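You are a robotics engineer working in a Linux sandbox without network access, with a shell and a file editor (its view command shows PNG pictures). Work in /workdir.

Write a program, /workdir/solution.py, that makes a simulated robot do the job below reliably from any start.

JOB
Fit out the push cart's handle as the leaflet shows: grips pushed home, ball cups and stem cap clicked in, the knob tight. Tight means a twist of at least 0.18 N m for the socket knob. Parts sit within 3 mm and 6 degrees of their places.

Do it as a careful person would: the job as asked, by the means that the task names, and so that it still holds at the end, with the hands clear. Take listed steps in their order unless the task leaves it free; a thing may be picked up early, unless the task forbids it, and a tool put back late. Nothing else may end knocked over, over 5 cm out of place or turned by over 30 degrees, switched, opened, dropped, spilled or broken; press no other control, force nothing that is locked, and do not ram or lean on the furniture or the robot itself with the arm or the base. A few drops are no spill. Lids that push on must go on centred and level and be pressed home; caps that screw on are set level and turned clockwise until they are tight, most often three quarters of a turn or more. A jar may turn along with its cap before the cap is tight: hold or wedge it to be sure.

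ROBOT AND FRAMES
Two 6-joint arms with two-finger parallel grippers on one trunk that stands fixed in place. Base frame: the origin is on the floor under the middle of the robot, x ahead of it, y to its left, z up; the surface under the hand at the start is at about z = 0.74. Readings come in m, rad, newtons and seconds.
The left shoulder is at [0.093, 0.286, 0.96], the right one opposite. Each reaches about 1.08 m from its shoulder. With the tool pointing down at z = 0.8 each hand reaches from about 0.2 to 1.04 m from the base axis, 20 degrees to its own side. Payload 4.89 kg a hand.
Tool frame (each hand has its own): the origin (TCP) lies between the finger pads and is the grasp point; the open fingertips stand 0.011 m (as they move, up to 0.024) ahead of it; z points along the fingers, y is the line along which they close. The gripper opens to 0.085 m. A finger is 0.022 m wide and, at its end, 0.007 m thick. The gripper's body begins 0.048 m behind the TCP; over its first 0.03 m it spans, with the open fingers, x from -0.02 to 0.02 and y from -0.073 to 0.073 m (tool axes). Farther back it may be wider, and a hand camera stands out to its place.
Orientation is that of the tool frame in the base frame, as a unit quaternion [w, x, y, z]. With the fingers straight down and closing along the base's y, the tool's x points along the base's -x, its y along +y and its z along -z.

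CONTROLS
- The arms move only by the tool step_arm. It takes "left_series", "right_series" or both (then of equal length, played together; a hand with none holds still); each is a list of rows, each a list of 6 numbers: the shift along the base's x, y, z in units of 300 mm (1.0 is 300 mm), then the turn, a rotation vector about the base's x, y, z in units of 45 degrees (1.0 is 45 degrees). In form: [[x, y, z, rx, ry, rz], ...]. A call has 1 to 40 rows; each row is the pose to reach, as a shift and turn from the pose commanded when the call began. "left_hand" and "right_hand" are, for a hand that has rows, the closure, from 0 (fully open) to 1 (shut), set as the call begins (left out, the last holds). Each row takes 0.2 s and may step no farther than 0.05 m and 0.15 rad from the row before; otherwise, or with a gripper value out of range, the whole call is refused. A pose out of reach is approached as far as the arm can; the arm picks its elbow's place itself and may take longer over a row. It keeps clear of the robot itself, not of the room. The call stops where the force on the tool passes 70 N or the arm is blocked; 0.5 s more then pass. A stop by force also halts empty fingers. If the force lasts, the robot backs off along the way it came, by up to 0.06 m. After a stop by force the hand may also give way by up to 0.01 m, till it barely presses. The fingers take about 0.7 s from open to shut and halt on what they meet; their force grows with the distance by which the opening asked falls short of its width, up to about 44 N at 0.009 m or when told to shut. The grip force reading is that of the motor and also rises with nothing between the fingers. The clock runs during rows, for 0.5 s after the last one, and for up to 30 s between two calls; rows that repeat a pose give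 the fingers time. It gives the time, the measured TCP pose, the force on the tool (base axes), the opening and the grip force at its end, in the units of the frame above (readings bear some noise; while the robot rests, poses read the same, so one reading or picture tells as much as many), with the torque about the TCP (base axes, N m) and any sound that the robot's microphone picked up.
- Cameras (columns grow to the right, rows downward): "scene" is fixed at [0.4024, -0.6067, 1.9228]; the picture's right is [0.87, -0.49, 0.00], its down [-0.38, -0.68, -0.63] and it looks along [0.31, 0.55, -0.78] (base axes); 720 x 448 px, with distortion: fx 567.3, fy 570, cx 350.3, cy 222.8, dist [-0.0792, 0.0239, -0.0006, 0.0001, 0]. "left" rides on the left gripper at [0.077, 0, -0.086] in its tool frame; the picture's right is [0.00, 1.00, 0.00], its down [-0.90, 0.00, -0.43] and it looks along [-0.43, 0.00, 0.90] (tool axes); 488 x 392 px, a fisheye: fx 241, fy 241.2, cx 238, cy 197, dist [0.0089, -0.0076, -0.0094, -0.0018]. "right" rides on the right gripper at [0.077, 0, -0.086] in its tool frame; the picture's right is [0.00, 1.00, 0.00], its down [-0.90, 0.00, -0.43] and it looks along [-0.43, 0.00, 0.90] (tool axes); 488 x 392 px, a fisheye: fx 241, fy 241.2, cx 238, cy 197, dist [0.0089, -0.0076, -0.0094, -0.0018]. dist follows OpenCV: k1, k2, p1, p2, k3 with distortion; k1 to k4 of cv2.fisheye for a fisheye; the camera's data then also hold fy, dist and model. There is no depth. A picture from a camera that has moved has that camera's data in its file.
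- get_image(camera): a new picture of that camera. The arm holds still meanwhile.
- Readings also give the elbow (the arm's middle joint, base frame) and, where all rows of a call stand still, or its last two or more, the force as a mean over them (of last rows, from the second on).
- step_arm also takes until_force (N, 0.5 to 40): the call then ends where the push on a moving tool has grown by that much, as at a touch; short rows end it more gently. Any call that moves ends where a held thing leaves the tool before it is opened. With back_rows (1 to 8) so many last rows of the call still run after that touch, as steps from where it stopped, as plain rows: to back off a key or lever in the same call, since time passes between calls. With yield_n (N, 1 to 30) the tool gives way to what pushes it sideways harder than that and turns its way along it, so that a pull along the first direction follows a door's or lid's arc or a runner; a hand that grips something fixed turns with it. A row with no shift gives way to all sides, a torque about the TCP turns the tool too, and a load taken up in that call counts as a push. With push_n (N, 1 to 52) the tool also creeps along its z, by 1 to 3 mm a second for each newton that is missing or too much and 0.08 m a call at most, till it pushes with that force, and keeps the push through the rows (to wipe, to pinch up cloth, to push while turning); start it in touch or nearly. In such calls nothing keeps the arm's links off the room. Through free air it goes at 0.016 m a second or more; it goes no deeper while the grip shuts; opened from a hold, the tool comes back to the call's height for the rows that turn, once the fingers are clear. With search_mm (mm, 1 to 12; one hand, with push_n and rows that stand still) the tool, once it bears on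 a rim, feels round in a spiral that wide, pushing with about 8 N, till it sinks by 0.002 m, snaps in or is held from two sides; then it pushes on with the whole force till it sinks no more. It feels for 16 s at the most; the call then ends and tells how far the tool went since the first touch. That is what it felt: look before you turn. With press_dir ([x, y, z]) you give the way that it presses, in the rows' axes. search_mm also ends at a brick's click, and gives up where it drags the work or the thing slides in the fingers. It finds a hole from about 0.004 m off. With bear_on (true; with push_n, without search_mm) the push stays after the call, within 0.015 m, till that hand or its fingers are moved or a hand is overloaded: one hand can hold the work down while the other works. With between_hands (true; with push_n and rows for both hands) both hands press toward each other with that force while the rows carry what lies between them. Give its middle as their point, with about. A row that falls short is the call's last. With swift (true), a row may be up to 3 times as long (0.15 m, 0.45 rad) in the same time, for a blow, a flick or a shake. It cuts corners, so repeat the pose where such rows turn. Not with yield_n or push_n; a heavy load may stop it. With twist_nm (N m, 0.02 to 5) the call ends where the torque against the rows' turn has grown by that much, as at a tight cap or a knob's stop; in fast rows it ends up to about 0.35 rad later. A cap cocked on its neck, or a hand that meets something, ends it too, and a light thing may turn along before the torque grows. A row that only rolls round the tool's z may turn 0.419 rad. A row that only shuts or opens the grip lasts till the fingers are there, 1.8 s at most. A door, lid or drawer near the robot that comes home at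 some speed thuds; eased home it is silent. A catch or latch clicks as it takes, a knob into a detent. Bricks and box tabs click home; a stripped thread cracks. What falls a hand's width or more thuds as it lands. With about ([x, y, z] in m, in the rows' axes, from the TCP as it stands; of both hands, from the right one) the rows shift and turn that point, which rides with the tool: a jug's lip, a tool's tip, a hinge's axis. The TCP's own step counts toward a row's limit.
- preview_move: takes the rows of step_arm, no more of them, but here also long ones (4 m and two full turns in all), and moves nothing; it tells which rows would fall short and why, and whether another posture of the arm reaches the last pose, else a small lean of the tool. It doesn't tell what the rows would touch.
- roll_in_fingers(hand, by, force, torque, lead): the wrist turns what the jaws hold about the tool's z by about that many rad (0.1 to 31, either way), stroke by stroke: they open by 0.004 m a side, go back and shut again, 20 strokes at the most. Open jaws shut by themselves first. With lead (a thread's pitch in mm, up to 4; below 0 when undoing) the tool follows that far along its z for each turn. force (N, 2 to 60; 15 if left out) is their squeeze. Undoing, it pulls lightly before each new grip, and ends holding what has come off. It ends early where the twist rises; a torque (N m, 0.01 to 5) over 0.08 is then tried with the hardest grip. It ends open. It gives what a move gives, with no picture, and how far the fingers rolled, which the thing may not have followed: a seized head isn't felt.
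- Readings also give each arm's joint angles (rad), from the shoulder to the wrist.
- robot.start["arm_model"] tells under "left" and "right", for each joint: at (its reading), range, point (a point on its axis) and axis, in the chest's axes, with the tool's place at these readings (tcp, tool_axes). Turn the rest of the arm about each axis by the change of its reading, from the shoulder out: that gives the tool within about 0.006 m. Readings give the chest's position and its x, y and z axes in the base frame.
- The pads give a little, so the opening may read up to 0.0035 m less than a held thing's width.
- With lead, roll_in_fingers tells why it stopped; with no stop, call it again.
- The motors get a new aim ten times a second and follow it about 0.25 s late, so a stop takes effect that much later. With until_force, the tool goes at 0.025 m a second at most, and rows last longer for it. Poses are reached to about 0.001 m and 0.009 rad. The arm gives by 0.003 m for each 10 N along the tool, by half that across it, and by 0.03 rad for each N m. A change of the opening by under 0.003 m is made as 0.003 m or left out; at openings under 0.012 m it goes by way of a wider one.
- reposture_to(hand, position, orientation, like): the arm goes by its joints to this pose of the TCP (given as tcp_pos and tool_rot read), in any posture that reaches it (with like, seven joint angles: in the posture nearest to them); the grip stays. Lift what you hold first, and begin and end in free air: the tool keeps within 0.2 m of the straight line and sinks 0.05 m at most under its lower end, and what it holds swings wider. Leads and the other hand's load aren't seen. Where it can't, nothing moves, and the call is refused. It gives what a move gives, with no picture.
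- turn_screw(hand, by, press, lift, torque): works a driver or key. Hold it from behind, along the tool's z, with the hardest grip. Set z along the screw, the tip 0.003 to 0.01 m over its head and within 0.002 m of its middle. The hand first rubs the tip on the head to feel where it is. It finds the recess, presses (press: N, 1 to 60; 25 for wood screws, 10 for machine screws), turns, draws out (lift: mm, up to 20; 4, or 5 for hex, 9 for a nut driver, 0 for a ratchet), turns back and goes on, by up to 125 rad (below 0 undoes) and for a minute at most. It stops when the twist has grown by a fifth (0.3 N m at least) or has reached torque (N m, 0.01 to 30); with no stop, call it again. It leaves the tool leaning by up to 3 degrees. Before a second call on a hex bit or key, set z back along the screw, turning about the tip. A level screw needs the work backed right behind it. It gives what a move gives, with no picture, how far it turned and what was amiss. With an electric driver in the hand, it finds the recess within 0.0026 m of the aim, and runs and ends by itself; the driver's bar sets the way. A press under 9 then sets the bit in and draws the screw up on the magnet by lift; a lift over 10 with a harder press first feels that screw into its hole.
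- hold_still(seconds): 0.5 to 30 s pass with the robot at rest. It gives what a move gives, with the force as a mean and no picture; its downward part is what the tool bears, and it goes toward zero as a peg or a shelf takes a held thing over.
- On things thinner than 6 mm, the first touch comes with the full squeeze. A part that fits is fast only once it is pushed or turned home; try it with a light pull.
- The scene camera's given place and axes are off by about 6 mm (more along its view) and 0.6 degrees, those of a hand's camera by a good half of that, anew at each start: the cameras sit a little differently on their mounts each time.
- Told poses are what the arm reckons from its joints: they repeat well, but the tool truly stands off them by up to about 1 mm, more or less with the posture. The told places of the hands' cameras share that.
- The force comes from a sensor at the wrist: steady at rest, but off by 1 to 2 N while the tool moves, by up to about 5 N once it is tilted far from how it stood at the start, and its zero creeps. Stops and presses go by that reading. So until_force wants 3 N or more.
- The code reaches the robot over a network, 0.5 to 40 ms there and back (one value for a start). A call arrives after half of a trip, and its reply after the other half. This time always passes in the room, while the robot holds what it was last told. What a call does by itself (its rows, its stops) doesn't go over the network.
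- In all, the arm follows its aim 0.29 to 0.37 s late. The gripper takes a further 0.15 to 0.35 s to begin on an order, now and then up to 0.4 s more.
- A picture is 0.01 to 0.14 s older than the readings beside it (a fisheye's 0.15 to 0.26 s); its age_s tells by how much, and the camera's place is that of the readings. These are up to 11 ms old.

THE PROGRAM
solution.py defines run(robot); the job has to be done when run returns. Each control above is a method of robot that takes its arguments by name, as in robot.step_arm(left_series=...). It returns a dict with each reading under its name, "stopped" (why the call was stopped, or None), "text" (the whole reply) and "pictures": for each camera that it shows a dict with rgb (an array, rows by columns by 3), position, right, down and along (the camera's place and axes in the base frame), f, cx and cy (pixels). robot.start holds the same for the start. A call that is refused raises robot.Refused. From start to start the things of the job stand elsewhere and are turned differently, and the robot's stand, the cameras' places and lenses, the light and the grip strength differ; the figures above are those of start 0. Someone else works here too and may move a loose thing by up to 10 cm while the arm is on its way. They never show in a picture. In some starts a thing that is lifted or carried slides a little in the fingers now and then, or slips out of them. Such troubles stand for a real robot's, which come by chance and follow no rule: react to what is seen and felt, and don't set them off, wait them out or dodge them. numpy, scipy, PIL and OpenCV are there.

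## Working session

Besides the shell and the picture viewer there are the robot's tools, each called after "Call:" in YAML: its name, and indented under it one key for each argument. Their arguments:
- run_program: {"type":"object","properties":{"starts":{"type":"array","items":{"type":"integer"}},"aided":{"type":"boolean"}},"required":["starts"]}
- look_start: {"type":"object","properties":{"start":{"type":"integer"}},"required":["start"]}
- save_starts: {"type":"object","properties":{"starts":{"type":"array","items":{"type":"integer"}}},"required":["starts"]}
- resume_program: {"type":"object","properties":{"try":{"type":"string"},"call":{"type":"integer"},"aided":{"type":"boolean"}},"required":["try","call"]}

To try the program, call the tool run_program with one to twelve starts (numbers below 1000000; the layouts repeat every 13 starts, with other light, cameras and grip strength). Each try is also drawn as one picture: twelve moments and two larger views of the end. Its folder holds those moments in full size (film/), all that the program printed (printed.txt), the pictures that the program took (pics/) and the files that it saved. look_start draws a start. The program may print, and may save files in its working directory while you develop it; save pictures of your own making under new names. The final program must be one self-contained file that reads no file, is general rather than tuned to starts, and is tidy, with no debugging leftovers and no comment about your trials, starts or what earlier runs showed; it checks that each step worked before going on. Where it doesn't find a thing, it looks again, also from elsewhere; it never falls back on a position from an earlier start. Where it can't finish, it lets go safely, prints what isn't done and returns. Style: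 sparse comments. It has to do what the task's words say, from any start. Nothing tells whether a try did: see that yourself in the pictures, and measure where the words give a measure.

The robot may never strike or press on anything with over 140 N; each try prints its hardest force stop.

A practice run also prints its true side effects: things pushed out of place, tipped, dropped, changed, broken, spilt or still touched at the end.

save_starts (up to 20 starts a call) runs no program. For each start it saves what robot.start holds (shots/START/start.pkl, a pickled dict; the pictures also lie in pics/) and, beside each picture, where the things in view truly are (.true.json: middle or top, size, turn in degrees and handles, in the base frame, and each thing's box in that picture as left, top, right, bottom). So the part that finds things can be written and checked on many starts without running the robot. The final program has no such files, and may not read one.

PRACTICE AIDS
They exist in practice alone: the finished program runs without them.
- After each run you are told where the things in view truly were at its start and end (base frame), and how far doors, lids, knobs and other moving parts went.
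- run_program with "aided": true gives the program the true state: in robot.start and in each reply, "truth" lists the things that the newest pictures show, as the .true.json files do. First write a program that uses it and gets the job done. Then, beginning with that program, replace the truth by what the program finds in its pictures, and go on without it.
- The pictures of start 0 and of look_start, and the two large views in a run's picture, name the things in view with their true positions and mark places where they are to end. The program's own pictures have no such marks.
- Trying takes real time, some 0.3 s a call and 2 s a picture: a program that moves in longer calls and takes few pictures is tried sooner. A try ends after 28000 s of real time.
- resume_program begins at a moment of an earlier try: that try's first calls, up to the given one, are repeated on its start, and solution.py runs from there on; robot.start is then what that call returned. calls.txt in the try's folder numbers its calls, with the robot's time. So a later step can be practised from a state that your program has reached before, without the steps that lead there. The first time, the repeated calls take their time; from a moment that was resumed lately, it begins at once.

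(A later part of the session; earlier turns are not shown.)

```bash
cd /workdir && cat p5_hands.py p6_plan.py
```

```text
# ---------------------------------------------------------------- the arms

DOWN = np.diag([-1.0, 1.0, -1.0])
OPEN = 0.085


class Trouble(Exception):
    """A step did not go as planned."""


def pointing(yaw, pitch=0.0):
    """Tool axes with the fingers down, closing across the heading yaw and swung toward it by pitch."""
    return turn(yaw * UP) @ turn([0, -pitch, 0]) @ DOWN


class Hand:
    def __init__(self, rig, side):
        self.rig, self.side = rig, side
        self.sign = 1 if side == "left" else -1
        self.base = np.array(rig.reply["chest position"]) + rig.reply["arm_model"][side]["point"][0]
        self.home = frame([0.62, 0.42 * self.sign + 0.04, 1.0], pointing(0))
        self.eye = Eye()
        self.bias = np.zeros(6)
        self.part = self.held = None

    def reading(self, name):
        return np.array(self.rig.reply[f"{self.side}_{name}"], float)

    @property
    def told(self):
        return frame(self.reading("tcp_pos"), Rotation.from_quat(np.roll(self.reading("tool_rot"), -1)).as_matrix())

    @property
    def tool(self):
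        return nudged(self.told, self.bias)

    @property
    def width(self):
        return float(self.reading("gripper_width"))

    def look(self):
        reply = self.rig.call("get_image", camera=self.side)
        view = View(reply["pictures"][self.side], self.eye, self.width)
        self.bias = between(self.told, view.tool)
        if self.eye.cast is None:
            view.learn_cast()
        return view

    def posture(self, pose):
        """For a tool pose: the arm's heading, its stretch from shoulder to wrist, and the wrist's roll and fold."""
        wrist = pose[:3, 3] - 0.242 * pose[:3, 2] - self.base
        bearing = np.arctan2(wrist[1], wrist[0]) + self.sign * np.arcsin(0.134 / max(norm(wrist[:2]), 0.134))
        ahead, side = heading(bearing), heading(bearing + np.pi / 2)
        link = unit(np.cross(pose[:3, 2], side))
        wrist = wrist - 0.1 * link
        roll = np.arctan2(-pose[:3, 0] @ np.cross(link, pose[:3, 2]), -pose[:3, 0] @ link)
        return bearing, np.hypot(wrist @ ahead, wrist[2]), roll, abs(pose[:3, 2] @ side)

    def reaches(self, pose):
        _, stretch, roll, fold = self.posture(pose)
        return 0.25 < stretch < 0.806 and abs(roll) < 2.8 and fold < 0.9

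    def _spread(self, pose):
        """A pose as position, lean from straight down, and yaw counted the way that the wrist can turn."""
        lean = swing(-UP, pose[:3, 2])
        bearing, _, roll, _ = self.posture(pose)
        yaw = yaw_of(turn(-lean) @ pose[:3, :3] @ DOWN)
        return np.r_[pose[:3, 3], lean, bearing + roll + wrap(yaw - bearing - roll)]

    def line(self, start, end, stride):
        """Poses from start, which is left out, to end."""
        a, b = self._spread(start), self._spread(end)
        count = int(max(norm(b[:3] - a[:3]) / stride, (norm(b[3:6] - a[3:6]) + abs(b[6] - a[6])) / 0.135)) + 1
        return [frame(row[:3], turn(row[3:6]) @ pointing(row[6])) for row in np.linspace(a, b, count + 1)[1:]]

    def order(self, poses, opening=None, start=None):
        start = self.tool if start is None else start
        rows = [(between(start, pose) / np.repeat([0.3, np.pi / 4], 3)).tolist() for pose in poses]
        order = {f"{self.side}_series": rows}
        if opening is not None:
            order[f"{self.side}_hand"] = float(np.clip(1 - opening / OPEN, 0, 1))
        return order

    def play(self, poses, opening=None, **options):
        """Runs through the poses, a row each; returns why the arm was stopped, if it was."""
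        start = self.tool
        while poses:
            count = min([40] + [k for k, pose in enumerate(poses) if norm(between(start, pose)[3:]) > 2.6])
            stopped = self.rig.call("step_arm", **self.order(poses[:count], opening, start), **options)["stopped"]
            if stopped:
                return stopped
            start, poses = poses[count - 1], poses[count:]
        return None

    def move(self, *goals, opening=None, stride=0.04, rest=0):
        """Goes through free air by way of the goals."""
        poses, last = [], self.tool
        for goal in goals:
            if norm(between(last, goal)) > 1e-5:
                poses += poses[-1:] + self.line(last, goal, stride)
            last = goal
        stopped = self.play((poses or [last]) + [last] * rest, opening)
        miss = between(self.tool, last)
        if stopped or norm(miss[:3]) > 0.015 or norm(miss[3:]) > 0.1:
            raise Trouble(f"the {self.side} arm did not arrive: {stopped or 'it fell short'}")

    def feel(self, goal, force, stride=5 * MM):
        """Goes to the goal, or until it touches; returns whether it did touch."""
        stopped = self.play(self.line(self.tool, goal, stride), until_force=force)
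        if stopped and "left the tool" in stopped:
            raise Trouble("the part left the fingers")
        return bool(stopped)

    def jaws(self, opening):
        self.play([self.tool], opening)


class Rig:
    def __init__(self, robot):
        self.robot, self.reply = robot, robot.start
        self.hands = [Hand(self, "left"), Hand(self, "right")]

    def call(self, name, **arguments):
        try:
            self.reply = {**self.reply, **getattr(self.robot, name)(**arguments)}
        except self.robot.Refused as refusal:
            raise Trouble(f"{name} was refused: {refusal}") from refusal
        return self.reply

    def move_both(self, goals):
        lines = [hand.line(hand.tool, goal, 0.04) for hand, goal in zip(self.hands, goals)]
        count = max(map(len, lines)) + 2
        orders = [hand.order(line + line[-1:] * (count - len(line)), OPEN) for hand, line in zip(self.hands, lines)]
        if self.call("step_arm", **orders[0], **orders[1])["stopped"]:
            raise Trouble(f"the arms were stopped: {self.reply['stopped']}")


# ---------------------------------------------------------------- planning

ROOMY, TIGHT = 7 * MM, 1.5 * MM


@dataclass(eq=False)
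class Part:
    kind: Kind
    pose: np.ndarray
    seated: bool = False


@dataclass
class Plan:
    hand: Hand
    grasp: np.ndarray        # the tool in the part's frame
    spin: np.ndarray         # relabels the part's pose by one of its symmetries
    goal: np.ndarray
    opening: float
    room: float
    cost: float


def clearance(points, poses, things, limit=0.015):
    """The least gap between the points, carried by each of the poses, and the things."""
    least = limit
    extent = norm(points, axis=1).max()
    for pose in poses:
        world = carry(pose, points)
        low, high = world.min(0) - limit, world.max(0) + limit
        for shape, place in things:
            middle = carry(place, shape.middle)
            if norm(middle - np.clip(middle, low, high)) < shape.radius:
                least = min(least, shape.distances(place, world, limit).min())
    return least


def hand_room(poses, opening, things):
    points = hand_points(round(opening / MM))
    floor = min(carry(pose, points)[:, 2].min() for pose in poses) - BENCH
    return min(clearance(points, poses, things), floor + ROOMY - TIGHT)


def raised(pose, *heights):
    return [shifted(pose, height * MM * UP) for height in heights]


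def spins(period):
    return [frame(yaw=angle * DEG) for angle in range(0, 360, period or 15)]


def grasps(kind):
    """The tool's poses in a part's frame, each with a cost."""
    ahead = finger_joints(kind.width * MM)[1]
    for pitch, across, around in itertools.product(kind.pitches, kind.across, kind.around):
        axes = pointing(across * DEG, pitch * DEG)
        beyond = (kind.hold[2] - kind.tip - 11 * abs(np.sin(pitch * DEG))) / np.cos(pitch * DEG)
        grasp = frame(yaw=around * DEG) @ frame((kind.hold + (beyond - ahead) * axes[:, 2]) * MM, axes)
        cost = abs(pitch) / 30 + 0.05 * kind.around.index(around)
        yield grasp, cost + (0.6 * abs(np.cos(across * DEG)) if kind is SOCKETS else 0)


def way_out(kind, seat):
    return -seat[:3, 0] if kind is GRIPS else UP


def best_of(hand, options, room_of):
    """Of pairs of a label and a tool pose, the one that the hand reaches most easily and with room to spare."""
    ranked = []
    for label, pose in options:
        if all(map(hand.reaches, raised(pose, 0, 70))):
            _, stretch, roll, _ = hand.posture(pose)
            ranked.append((0.25 * abs(roll) + 10 * max(stretch - 0.76, 0), label, pose))
    best = (np.inf, None, -np.inf)
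    for cost, label, pose in sorted(ranked, key=lambda entry: entry[0]):
        if cost < best[0]:
            room = room_of(label, pose)
            cost += 300 * max(ROOMY - room, 0)
            if room > TIGHT and cost < best[0]:
                best = (cost, label, room)
    return best


def plan_move(hands, part, goals, things, seating):
    """The best way to take a part to a goal, which is given for each hand; None if there is none."""
    kind, best = part.kind, None
    width = kind.width * MM
    for grasp, cost in sorted(grasps(kind), key=lambda entry: entry[1]):
        for hand in hands:
            goal = goals[hand]
            if best and best.cost <= cost:
                return best

            def room_to_take(label, pose):
                return hand_room(raised(pose, 0, 12, 25, 45), label[1], things) - (label[1] < width + 0.01) * MM

            def room_to_put(seat, pose):
                way = way_out(kind, seat) * MM
                lane = [shifted(pose, way * out) for out in np.arange(0, kind.entry + 20, 15)] if seating else [pose]
                return hand_room(lane + raised(lane[-1], 20, 45) + raised(pose, 20), width + 6 * MM, things)

            takes = [((spin, width + spare * MM), part.pose @ spin @ grasp)
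                     for spin in spins(kind.period) for spare in (16, 8)]
            take_cost, take, take_room = best_of(hand, takes, room_to_take)
            if take is None:
                continue
            turns = [np.eye(4)] if kind.keyed and seating else spins(0)
            put_cost, seat, put_room = best_of(hand, [(goal @ spin, goal @ spin @ grasp) for spin in turns], room_to_put)
            total = cost + take_cost + put_cost
            if seat is not None and (best is None or total < best.cost):
                best = Plan(hand, grasp, take[0], seat, take[1], min(take_room, put_room), total)
    return best
```

```bash
cd /workdir && cat p7_job.py hooks.py build.py dev.py
```

```text
# ---------------------------------------------------------------- the job

FAR_CORNER = np.array([1.12, 0.6])
SEARCH_ORDER = [BALLS, LIDS, SOCKETS, CAPS, CUPS, BRUSHES, TEES, PENCILS, HOLDERS, GRIPS, TUBES, KNOBS]


def vantage(x, y, z, yaw=0, pitch=0):
    return frame([x, y, z], pointing(yaw * DEG, pitch * DEG))


class Job:
    def __init__(self, robot):
        self.rig = Rig(robot)
        self.hands = self.rig.hands
        self.parts, self.fixtures, self.console = [], [], {}
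        self.corner = AREA_LOW

    def things(self, hand=None, but=(), loose=True):
        console = self.console[hand or self.hands[0]]
        return [(shape, console) for shape in (CONSOLE, BOARD, STUDS)] + self.fixtures + [
            (part.kind.shape, part.pose) for part in self.parts if part not in but and (loose or part.seated)]

    # ------------------------------------------------------------ looking

    def survey(self):
        left, right = self.hands
        self.rig.move_both([vantage(0.8, 0.4, 0.97), vantage(0.8, -0.16, 0.97)])
        views = [left.look(), right.look()]
        rough = spot(views, CONSOLE, frame(DECK * UP), 2 * np.pi, cell=4 * MM, most=1)
        if not rough:
            raise Trouble("the console was not found")
        console = rough[0][0]
        close = {left: [vantage(0.03, 0.04, 0.11), vantage(0.03, 0.03, 0.1, -80), vantage(0.07, 0.03, 0.1, -10, 28),
                        vantage(-0.01, 0.11, 0.1, 70)],
                 right: [vantage(0.025, -0.075, 0.11, 10), vantage(0.01, -0.065, 0.11, 90),
                         vantage(0.07, -0.07, 0.11, 25, 28), vantage(-0.01, -0.15, 0.11, -50)]}
        wide = {left: [vantage(0.92, 0.42, 0.92, 0, 20), vantage(0.72, 0.38, 0.93)],
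                right: [vantage(0.92, -0.24, 0.93, 0, 25), vantage(0.72, -0.25, 0.95, -20)]}
        for near, far in ((left, right), (right, left)):
            own = []
            for pose, other in itertools.zip_longest(close[near], wide[far]):
                goals = {near: console @ pose, far: far.tool if other is None else other}
                self.rig.move_both([goals[left], goals[right]])
                own.append(near.look())
                views += own[-1:] + ([] if other is None else [far.look()])
            self.console[near], error = calibrate(own, console)
            log("calibration", near.side, self.console[near][:3, 3], error, near.eye.seat)
            if error > 0.4:
                raise Trouble("the console was not seen clearly")
        self.corner = spot_bench_corner(views)
        for kind in SEARCH_ORDER:
            known = [thing for thing in self.things() if thing not in self.fixtures] if False else self.things()
            self.parts += [Part(kind, pose) for pose in find(views, kind, known, self.corner, FAR_CORNER, len(kind.seats))]
        leaflet = spot_leaflet(views, self.things())
        for kinds, margin, height in (([BALLS], 24, 12), ([BRUSHES, TEES, PENCILS], 21, 20)):
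            row = [part.pose for part in self.parts if part.kind in kinds]
            self.fixtures += [rack_under(row, margin, height)] if len(row) > 1 else []
        self.fixtures += leaflet
        for part in self.parts:
            log(part.kind.name, part.pose[:3, 3], round(yaw_of(part.pose) / DEG))

    def sighted(self, hand, part):
        """Looks at a loose part from where the hand is and corrects its pose; returns whether it is there."""
        view = hand.look()
        others = self.things(hand, [part])
        pose, quality = refine([view], part.kind, part.pose, others, 5)
        log("sighted", part.kind.name, between(part.pose, pose) * 1e3, round(quality, 2))
        show(view, [(part.kind.shape, pose)], "take")
        if quality > 0.35:
            part.pose = pose
            return True
        near = part.pose[:2, 3]
        found = find([view], part.kind, others, np.maximum(near - 0.13, self.corner), near + 0.13)
        part.pose = found[0] if found else part.pose
        log("moved", found)
        return False

    # ------------------------------------------------------------ moving

    def travel(self, hand, goal, opening=None, rest=2):
        """Up, across and down to the goal, no higher than it takes to clear everything."""
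        for other in self.hands:
            if other is not hand and norm(between(other.tool, other.home)[:3]) > 0.02:
                self._travel(other, other.home, None, 0)
        self._travel(hand, goal, opening, rest)

    def _travel(self, hand, goal, opening, rest):
        start = hand.tool
        points = hand_points(round(max(hand.width, opening or 0) / MM))[::2]
        if hand.part:
            points = np.vstack([points, carry(hand.held, hand.part.kind.shape.skin(4 * MM))])
        things = self.things(hand, [hand.part])
        for height in np.arange(max(min(start[2, 3], goal[2, 3]), 0.8), 1.03, 0.015):
            up, over = (shifted(pose, max(height - pose[2, 3], 0) * UP) for pose in (start, goal))
            if clearance(points, [up] + hand.line(up, over, 0.02), things) > 0.012:
                break
        hand.move(up, over, goal, opening=opening, stride=0.03 if hand.part else 0.045, rest=rest)

    def take(self, part, plan):
        hand, kind = plan.hand, part.kind
        for _ in range(3):
            before = part.pose
            grasp = upright(part) @ plan.spin @ plan.grasp
            top = carry(part.pose, kind.shape.points)[:, 2].max()
            self.travel(hand, shifted(grasp, max(top + 0.036 - grasp[2, 3], 0.03) * UP), plan.opening)
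            if not self.sighted(hand, part):
                raise Trouble(f"the {kind.name} is not where it was")
            if norm(between(before, part.pose)[:3]) < 6 * MM:
                break
        grasp = upright(part) @ plan.spin @ plan.grasp
        hand.move(shifted(grasp, (hand.tool[2, 3] - grasp[2, 3] - 0.006) * UP))
        if hand.feel(grasp, 6, 0.01):
            hand.move(shifted(hand.tool, 0.04 * UP))
            raise Trouble(f"the fingers met something beside the {kind.name}")
        hand.jaws(kind.width * MM - 0.005 if kind is GRIPS else 0)
        log("grasp miss", between(hand.tool, grasp) * 1e3, hand.width)
        if abs(hand.width - kind.width * MM) > (6 if kind is GRIPS else 3.5) * MM:
            hand.jaws(plan.opening)
            hand.move(shifted(hand.tool, 0.05 * UP))
            raise Trouble(f"the {kind.name} was not caught")
        hand.part, hand.held = part, inv(hand.tool) @ part.pose @ plan.spin
        contact = carry(hand.held, carry(plan.grasp, [0, 0, 0]))
        hand.held[1, 3] -= (inv(hand.tool) @ grasp)[1, 3]
        hand.move(shifted(hand.tool, 0.024 * UP), stride=0.012)

    def aim(self, hand, plan, goal):
        """Looks at the held part over its goal; returns the goal as this picture has it."""
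        part, kind = hand.part, hand.part.kind
        view = hand.look()
        others = self.things(hand, [part])
        pivot = carry(hand.held, kind.hold * np.array(MM)) - hand.held[:3, 3]
        pivot = carry(hand.held, carry(plan.grasp, [0, 0, 0.012])) - hand.held[:3, 3]
        freedom = steps(pivot, x=1, z=1, ry=1.5, y=0.5, rx=0.4, **({"rz": 0.5} if kind.period else {}))
        held, support = fit_pose([view], kind.shape, hand.held, freedom, (5, 5, 5), others, held=True)
        share, fill = view.filling(kind.shape, view.tool @ held, others)
        log("held", between(hand.held, held) * 1e3, np.round([support, share, fill], 2))
        if fill < 0.35 or support < 0.25:
            show(view, [(kind.shape, view.tool @ held)], "lost")
            raise Trouble(f"the {kind.name} is no longer in the fingers")
        hand.held = held
        console = self.console[hand]
        seen, support = fit_pose([view], CONSOLE, console, steps(x=0.7, y=0.7, z=0.2), (2, 2),
                                 others[3:] + [(kind.shape, view.tool @ held)])
        log("console", between(console, seen) * 1e3, round(support, 2))
        show(view, [(kind.shape, view.tool @ held), (CONSOLE, seen)], "aim")
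        return seen @ inv(console) @ goal if support > 0.4 else goal

    def line_up(self, hand, pose):
        hand.move(pose, stride=0.01, rest=1)
        for _ in range(2):
            miss = carry(hand.tool, hand.held[:3, 3]) - carry(pose, hand.held[:3, 3])
            log("line up", miss * 1e3, between(hand.tool, pose)[3:] * 1e3)
            if norm(miss) < 0.5 * MM:
                break
            hand.move(pose)

    def let_go(self, hand, rise=0.045):
        part = hand.part
        part.pose = hand.tool @ hand.held
        hand.part = None
        hand.jaws(part.kind.width * MM + 6 * MM)
        hand.move(*raised(hand.tool, 15, rise / MM), stride=0.02, rest=2)

    def insert(self, hand, plan):
        part, kind = hand.part, hand.part.kind
        way = way_out(kind, plan.goal)
        self.travel(hand, shifted(plan.goal, way * (kind.entry + 10) * MM) @ inv(hand.held))
        goal = self.aim(hand, plan, plan.goal)
        home = goal @ inv(hand.held)

        def left():
            return (hand.tool[:3, 3] - home[:3, 3]) @ way

        self.line_up(hand, shifted(home, way * (kind.entry + 2.5) * MM))
        touched = hand.feel(shifted(home, -way * (3 if kind.rest != PEG_FOOT else 12) * MM), 25 if kind is GRIPS else 4)
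        log("first touch", touched, left() * 1e3, between(hand.tool, home) * 1e3)
        if left() > (kind.entry - 2.5) * MM and kind is not KNOBS:
            hand.play([hand.tool] * 2, push_n=10, search_mm=4, press_dir=(-way).tolist())
            log("searched", left() * 1e3, between(hand.tool, home) * 1e3)
        if kind.press:
            hand.feel(shifted(hand.tool, -way * (left() + 0.012)), kind.press)
            log("pressed", left() * 1e3)
        if kind is KNOBS:
            hand.play([frame(hand.tool[:3, 3], turn(-a * DEG * UP) @ hand.tool[:3, :3]) for a in range(8, 49, 8)],
                      push_n=6, twist_nm=0.25)
            log("turned", left() * 1e3)
        push = hand.reading("ft_force") @ way
        if push > 6:
            hand.move(shifted(hand.tool, way * (push - 2) * 0.3 * MM))
            log("eased", left() * 1e3)
        self.let_go(hand)
        view = hand.look()
        pose, support = fit_pose([view], kind.shape, part.pose, steps(x=1, y=1, z=1, rx=1, ry=1), (3, 3, 3), self.things(hand, [part]))
        log("seated", between(goal, pose) * 1e3, round(support, 2))
        show(view, [(kind.shape, pose)], "done")
        part.seated = True

    def fit(self, kind, seat):
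        for attempt in range(3):
            try:
                loose = sorted((part for part in self.parts if part.kind is kind and not part.seated),
                               key=lambda part: -part.pose[1, 3] * (np.sign(seat[1, 3]) if kind is GRIPS else 1))
                goals = {hand: self.console[hand] @ seat for hand in self.hands}
                for part in loose:
                    plan = plan_move(self.hands, part, goals, self.things(but=[part]), True)
                    if plan:
                        break
                else:
                    return log("NO PLAN", kind.name)
                log("=====", kind.name, plan.hand.side, round(plan.room * 1e3, 1), round(plan.cost, 2))
                self.take(part, plan)
                self.insert(plan.hand, plan)
                return
            except Trouble as trouble:
                log("TROUBLE", trouble)
                for hand in self.hands:
                    if hand.part:
                        self.let_go(hand)
                        return


def upright(part):
    """A standing part's pose without its lean, about the place where it is held."""
    hold = np.array(part.kind.hold) * MM
    axes = turn(swing(part.pose[:3, 2], UP)) @ part.pose[:3, :3]
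    return frame(carry(part.pose, hold) - axes @ hold, axes)


def run(robot):
    job = begin(Job, robot)
    for kind in STEPS:
        for seat in kind.seats:
            if wanted(job, kind, seat):
                job.fit(kind, seat)


# ---- development hooks
import pickle, time, os
np.set_printoptions(precision=2,suppress=True,linewidth=170)
_n=[0]; _k=[0]
def log(*a): print('   >',*[np.round(x,4).tolist() if isinstance(x,np.ndarray) and abs(x).max()<2 and x.size==3 else x for x in a],flush=True)
_call=Rig.call
_KNOWN=('tcp_pos','tool_rot','ft_force','wrist_torque','gripper_width','finger_force','joint angles','elbow','chest','time_s','joints allow','mean force')
_RIG=[]
def _logged(self,name,**a):
    r=_call(self,name,**a); _n[0]+=1
    if name=='get_image':
        print(_n[0],'look',a['camera'])
        _VIEWS.append(dict(r['pictures'][a['camera']],cam=a['camera'],tag=str(_n[0]),w=r[a['camera']+'_gripper_width'],truth=r.get('truth')))
        return r
    h='left' if 'left_series' in a or a.get('hand')=='left' else 'right'
    o={k:(np.round(v,2).tolist() if not isinstance(v,str) else v) for k,v in a.items() if 'series' not in k}
    print(_n[0],name[:4],h[0],len(a.get(h+'_series',[])),o or '','t',r['time_s'],r[h+'_tcp_pos'],'F',r[h+'_ft_force'],'M',r[h+'_wrist_torque'],'w',r[h+'_gripper_width'],r[h+'_finger_force'])
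    for l in r['text'].split('\n'):
        if not any(x in l.split(':')[0] for x in _KNOWN): print('   |',l[:260].replace("the force on the tool changed by as much as was asked; the commanded pose now lies on the row's line, as far along as the tool got",'touch'))
    return r
Rig.call=_logged
_VIEWS=[]
def show(v,items,tag,k=2):
    im=cv2.resize(np.ascontiguousarray(v.rgb[:,:,::-1]),None,fx=k,fy=k,interpolation=cv2.INTER_CUBIC)
    im=(255*(np.clip(im,0,255)/255)**.7).astype(np.uint8)
    for shape,pose in items:
        L=Outline(v,shape,pose,spacing=3)
        for q,o in zip(L.pixels,L.outer):
            q=((q+.5)*k-.5).round().astype(int); im[q[1]:q[1]+2,q[0]:q[0]+2]=(255,0,255) if o else (0,255,255)
    cv2.imwrite(f'd{_n[0]:03d}_{tag}.jpg',im[::-1,::-1])
def _dump(job):
    st=dict(parts=[(p.kind.name,p.pose,p.seated) for p in job.parts],fixtures=[([s.points[i]/MM for i in s.pieces],p) for s,p in job.fixtures],
        console=[job.console[h] for h in job.hands],eyes=[(h.eye.seat,h.eye.cast,h.bias,h.base) for h in job.hands],corner=job.corner,n=_n[0],extra=getattr(job,'extra',None))
    pickle.dump(st,open(f'state{_n[0]:03d}.pkl','wb'))
    for v in _VIEWS: v['rgb']=np.asarray(v['rgb'],np.uint8)
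    pickle.dump(_VIEWS,open('views.pkl','wb'))
def begin(Job,robot):
    if RESUME is None:
        job=Job(robot); job.survey(); return job
    st=pickle.loads(RESUME); _n[0]=st['n']
    if 'arm_model' not in robot.start: robot.start['arm_model']={s:{'point':[[.06,y,0]]} for s,y in (('left',.42),('right',-.42))}
    job=Job(robot); K={k.name:k for k in STEPS}
    job.parts=[Part(K[n],p,s) for n,p,s in st['parts']]; job.fixtures=[(Shape(a),p) for a,p in st['fixtures']]; job.corner=st['corner']
    for h,c,e in zip(job.hands,st['console'],st['eyes']): job.console[h]=c; h.eye.seat,h.eye.cast,h.bias,h.base=e
    return job
def wanted(job,kind,seat):
    if ONLY and not any(o in kind.name for o in ONLY): return False
    g=job.console[job.hands[0]]@seat
    if any(p.kind is kind and p.seated and norm(p.pose[:2,3]-g[:2,3])<.012 for p in job.parts): return False
    _dump(job); print('STATE',_n[0],kind.name); return True
import sys
# usage: build.py [only,kinds|-] [state.pkl]
src=''.join(open(f'/workdir/{f}.py').read() for f in ('p1_geometry','p2_models','p3_vision','p4_finding','p5_hands','p6_plan','p7_job','hooks'))
only=sys.argv[1].split(',') if len(sys.argv)>1 and sys.argv[1]!='-' else []
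src+=f"ONLY={only!r}\nRESUME={open(sys.argv[2],'rb').read() if len(sys.argv)>2 else None!r}\n"
open('/workdir/solution.py','w').write(src)
import pickle,json,sys,time
for f in ('p1_geometry','p2_models','p3_vision','p4_finding','p5_hands','p6_plan','p7_job'): exec(compile(open(f'/workdir/{f}.py').read(),f,'exec'))
np.set_printoptions(precision=4,suppress=True,linewidth=190)
def load(run,eyes=None):
    eyes=eyes or {'left':Eye(),'right':Eye()}
    out=[]
    for p in pickle.load(open(f'/workdir/runs/{run}/views.pkl','rb')):
        if p['cam']=='scene': out.append(None); continue
        v=View(p,eyes[p['cam']],p.get('w',0.0852)); v.p=p; v.hand=p['cam']; v.tag=p['tag']; out.append(v)
    return out,eyes
def draw(v,items=(),box=None,k=3,gam=0.6,flip=True,pad=25,size=None):
    im=cv2.resize(np.ascontiguousarray(v.rgb[:,:,::-1]),None,fx=k,fy=k,interpolation=cv2.INTER_CUBIC)
    im=(255*(np.clip(im,0,255)/255)**gam).astype(np.uint8); allp=[]
    for shape,pose in items:
        L=Outline(v,shape,pose,spacing=max(1.5,7/k)); allp.append(L.pixels)
        for q,o in zip(L.pixels,L.outer):
            q=((q+.5)*k-.5).round().astype(int); im[q[1]:q[1]+2,q[0]:q[0]+2]=(255,0,255) if o else (0,255,255)
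    if size is not None:
        c=np.vstack(allp); c=(c.min(0)+c.max(0))/2 if len(c) else np.array([244,196]); c=np.clip(c,np.array(size)/2,[488,392]-np.array(size)/2); a=(c-np.array(size)/2).astype(int); box=(*a,*(a+size))
    if box is not None: im=im[int(box[1]*k):int(box[1]*k)+int((box[3]-box[1])*k),int(box[0]*k):int(box[0]*k)+int((box[2]-box[0])*k)]
    return np.ascontiguousarray(im[::-1,::-1]) if flip else im
def sheet(ims,n,name='v/a.png'):
    H=max(i.shape[0] for i in ims); W=max(i.shape[1] for i in ims)
    ims=[np.pad(i,((0,H-i.shape[0]),(0,W-i.shape[1]),(0,0))) for i in ims]
    ims+=[ims[0]*0]*(-len(ims)%n)
    cv2.imwrite('/workdir/'+name,np.vstack([np.hstack(ims[i:i+n]) for i in range(0,len(ims),n)]))
def fitdims(groups,make,d0,windows=(4,3,2,1.5,1.2),prior=1.0):
    """groups: list of (views,pose,freedom,held); make(**dims)->(pieces,rims)"""
    names=list(d0); x0=np.r_[[d0[k] for k in names],np.zeros(sum(len(g[2]) for g in groups))]; x=x0.copy(); nd=len(names)
    def poses(x):
        o=nd; P=[]
        for g in groups:
            n=len(g[2]); P.append(nudged(g[1],x[o:o+n]@np.array(g[2]).reshape(n,6))); o+=n
        return P
    def pts(x):
        a,b=make(**dict(zip(names,x[:nd]))); return np.vstack(list(a)+list(b))*MM
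    for w in windows:
        sh=Shape(*make(**dict(zip(names,x[:nd])))); L=[]
        for gi,(g,P) in enumerate(zip(groups,poses(x))):
            for v in g[0]:
                l=Outline(v,sh,v.tool@P if g[3] else P)
                if len(l.pixels)>3: l.scan(np.ceil(w)); L.append((gi,l,*l.snap(np.zeros(len(l.pixels)),w)))
        def res(x):
            p=pts(x); P=poses(x)
            return np.r_[np.concatenate([(l.offsets(carry(l.view.tool@P[gi] if groups[gi][3] else P[gi],p))-t)*np.sqrt(wt) for gi,l,t,wt in L]),(x-x0)*prior*0.3]
        x=least_squares(res,x,loss='soft_l1',f_scale=max(.3,w/5),diff_step=None,max_nfev=8,x_scale=1.0).x
    r=res(x); print({k:round(float(a),2) for k,a in zip(names,x)},'med',np.median(abs(r[r!=0])).round(2))
    return Shape(*make(**dict(zip(names,x[:nd])))),poses(x)
```

```bash
cd /workdir && python3 build.py && python3 -c "import ast;ast.parse(open('solution.py').read())" && ls runs && ls start0/pics && cat shots/0/pics/*scene*.true.json | head -c 3000
```

```text
002_start0
003_start0
004_start0
005_start2
006_start1
006_start3
006_start4
006_start5
006_start6
006_start7
000_left.json
000_left.png
000_right.json
000_right.png
000_scene.json
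000_scene.png
{"time_s": 0.0, "things": [{"name": "foam grip", "centre": [0.72, 0.267, 0.756], "size": [0.1, 0.033, 0.033], "yaw": -89.0, "tilt": 0, "foot_top_z": [0.74, 0.773], "box": [275, 209, 303, 244]}, {"name": "foam grip", "centre": [0.665, 0.103, 0.756], "size": [0.1, 0.033, 0.033], "yaw": -57.0, "tilt": 0, "foot_top_z": [0.74, 0.773], "box": [277, 267, 299, 283]}, {"name": "golf ball", "centre": [0.942, 0.435, 0.77], "size": [0.043, 0.043, 0.043], "yaw": -86.0, "tilt": 0, "foot_top_z": [0.749, 0.791], "box": [325, 147, 340, 161]}, {"name": "golf ball", "centre": [0.946, 0.377, 0.77], "size": [0.043, 0.043, 0.043], "yaw": -86.0, "tilt": 0, "foot_top_z": [0.749, 0.791], "box": [336, 159, 351, 173]}, {"name": "golf ball", "centre": [0.95, 0.319, 0.77], "size": [0.043, 0.043, 0.043], "yaw": -86.0, "tilt": 0, "foot_top_z": [0.749, 0.791], "box": [347, 171, 362, 186]}, {"name": "golf tee", "centre": [0.938, -0.14, 0.772], "size": [0.011, 0.011, 0.054], "yaw": -65.0, "tilt": 3, "foot_top_z": [0.745, 0.799], "box": [446, 296, 453, 309]}, {"name": "golf tee", "centre": [0.954, -0.172, 0.772], "size": [0.011, 0.011, 0.054], "yaw": -65.0, "tilt": 3, "foot_top_z": [0.745, 0.799], "box": [459, 305, 466, 317]}, {"name": "golf tee", "centre": [0.969, -0.205, 0.772], "size": [0.011, 0.011, 0.054], "yaw": -65.0, "tilt": 3, "foot_top_z": [0.745, 0.799], "box": [473, 312, 480, 324]}, {"name": "score pencil", "centre": [0.982, -0.237, 0.789], "size": [0.007, 0.007, 0.088], "yaw": -65.0, "tilt": 0, "foot_top_z": [0.745, 0.833], "box": [486, 316, 494, 333]}, {"name": "club brush", "centre": [0.919, -0.102, 0.793], "size": [0.018, 0.018, 0.096], "yaw": -65.0, "tilt": 0, "foot_top_z": [0.745, 0.841], "box": [429, 277, 439, 301]}, {"name": "console lid", "centre": [0.772, 0.462, 0.752],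 "size": [0.098, 0.05, 0.024], "yaw": -93.0, "tilt": 0, "foot_top_z": [0.74, 0.764], "box": [262, 160, 290, 188]}, {"name": "drink holder", "centre": [0.67, 0.393, 0.768], "size": [0.091, 0.076, 0.056], "yaw": -78.0, "tilt": 0, "foot_top_z": [0.74, 0.796], "box": [234, 180, 265, 214]}, {"name": "umbrella socket", "centre": [0.838, -0.156, 0.758], "size": [0.089, 0.042, 0.036], "yaw": -116.0, "tilt": 0, "foot_top_z": [0.74, 0.776], "box": [407, 316, 427, 353]}, {"name": "umbrella tube", "centre": [0.746, -0.277, 0.795], "size": [0.036, 0.036, 0.11], "yaw": -98.0, "tilt": 0, "foot_top_z": [0.74, 0.85]}, {"name": "stem cap", "centre": [0.658, 0.238, 0.747], "size": [0.028, 0.028, 0.014], "yaw": -56.0, "tilt": 0, "foot_top_z": [0.74, 0.754], "box": [267, 240, 278, 251]}, {"name": "ball cup", "centre": [0.908, 0.513, 0.751], "size": [0.04, 0.04, 0.022], "yaw": -106.0, "tilt": 0, "foot_top_z": [0.74, 0.762], "box": [303, 139, 317, 152]}]}
```

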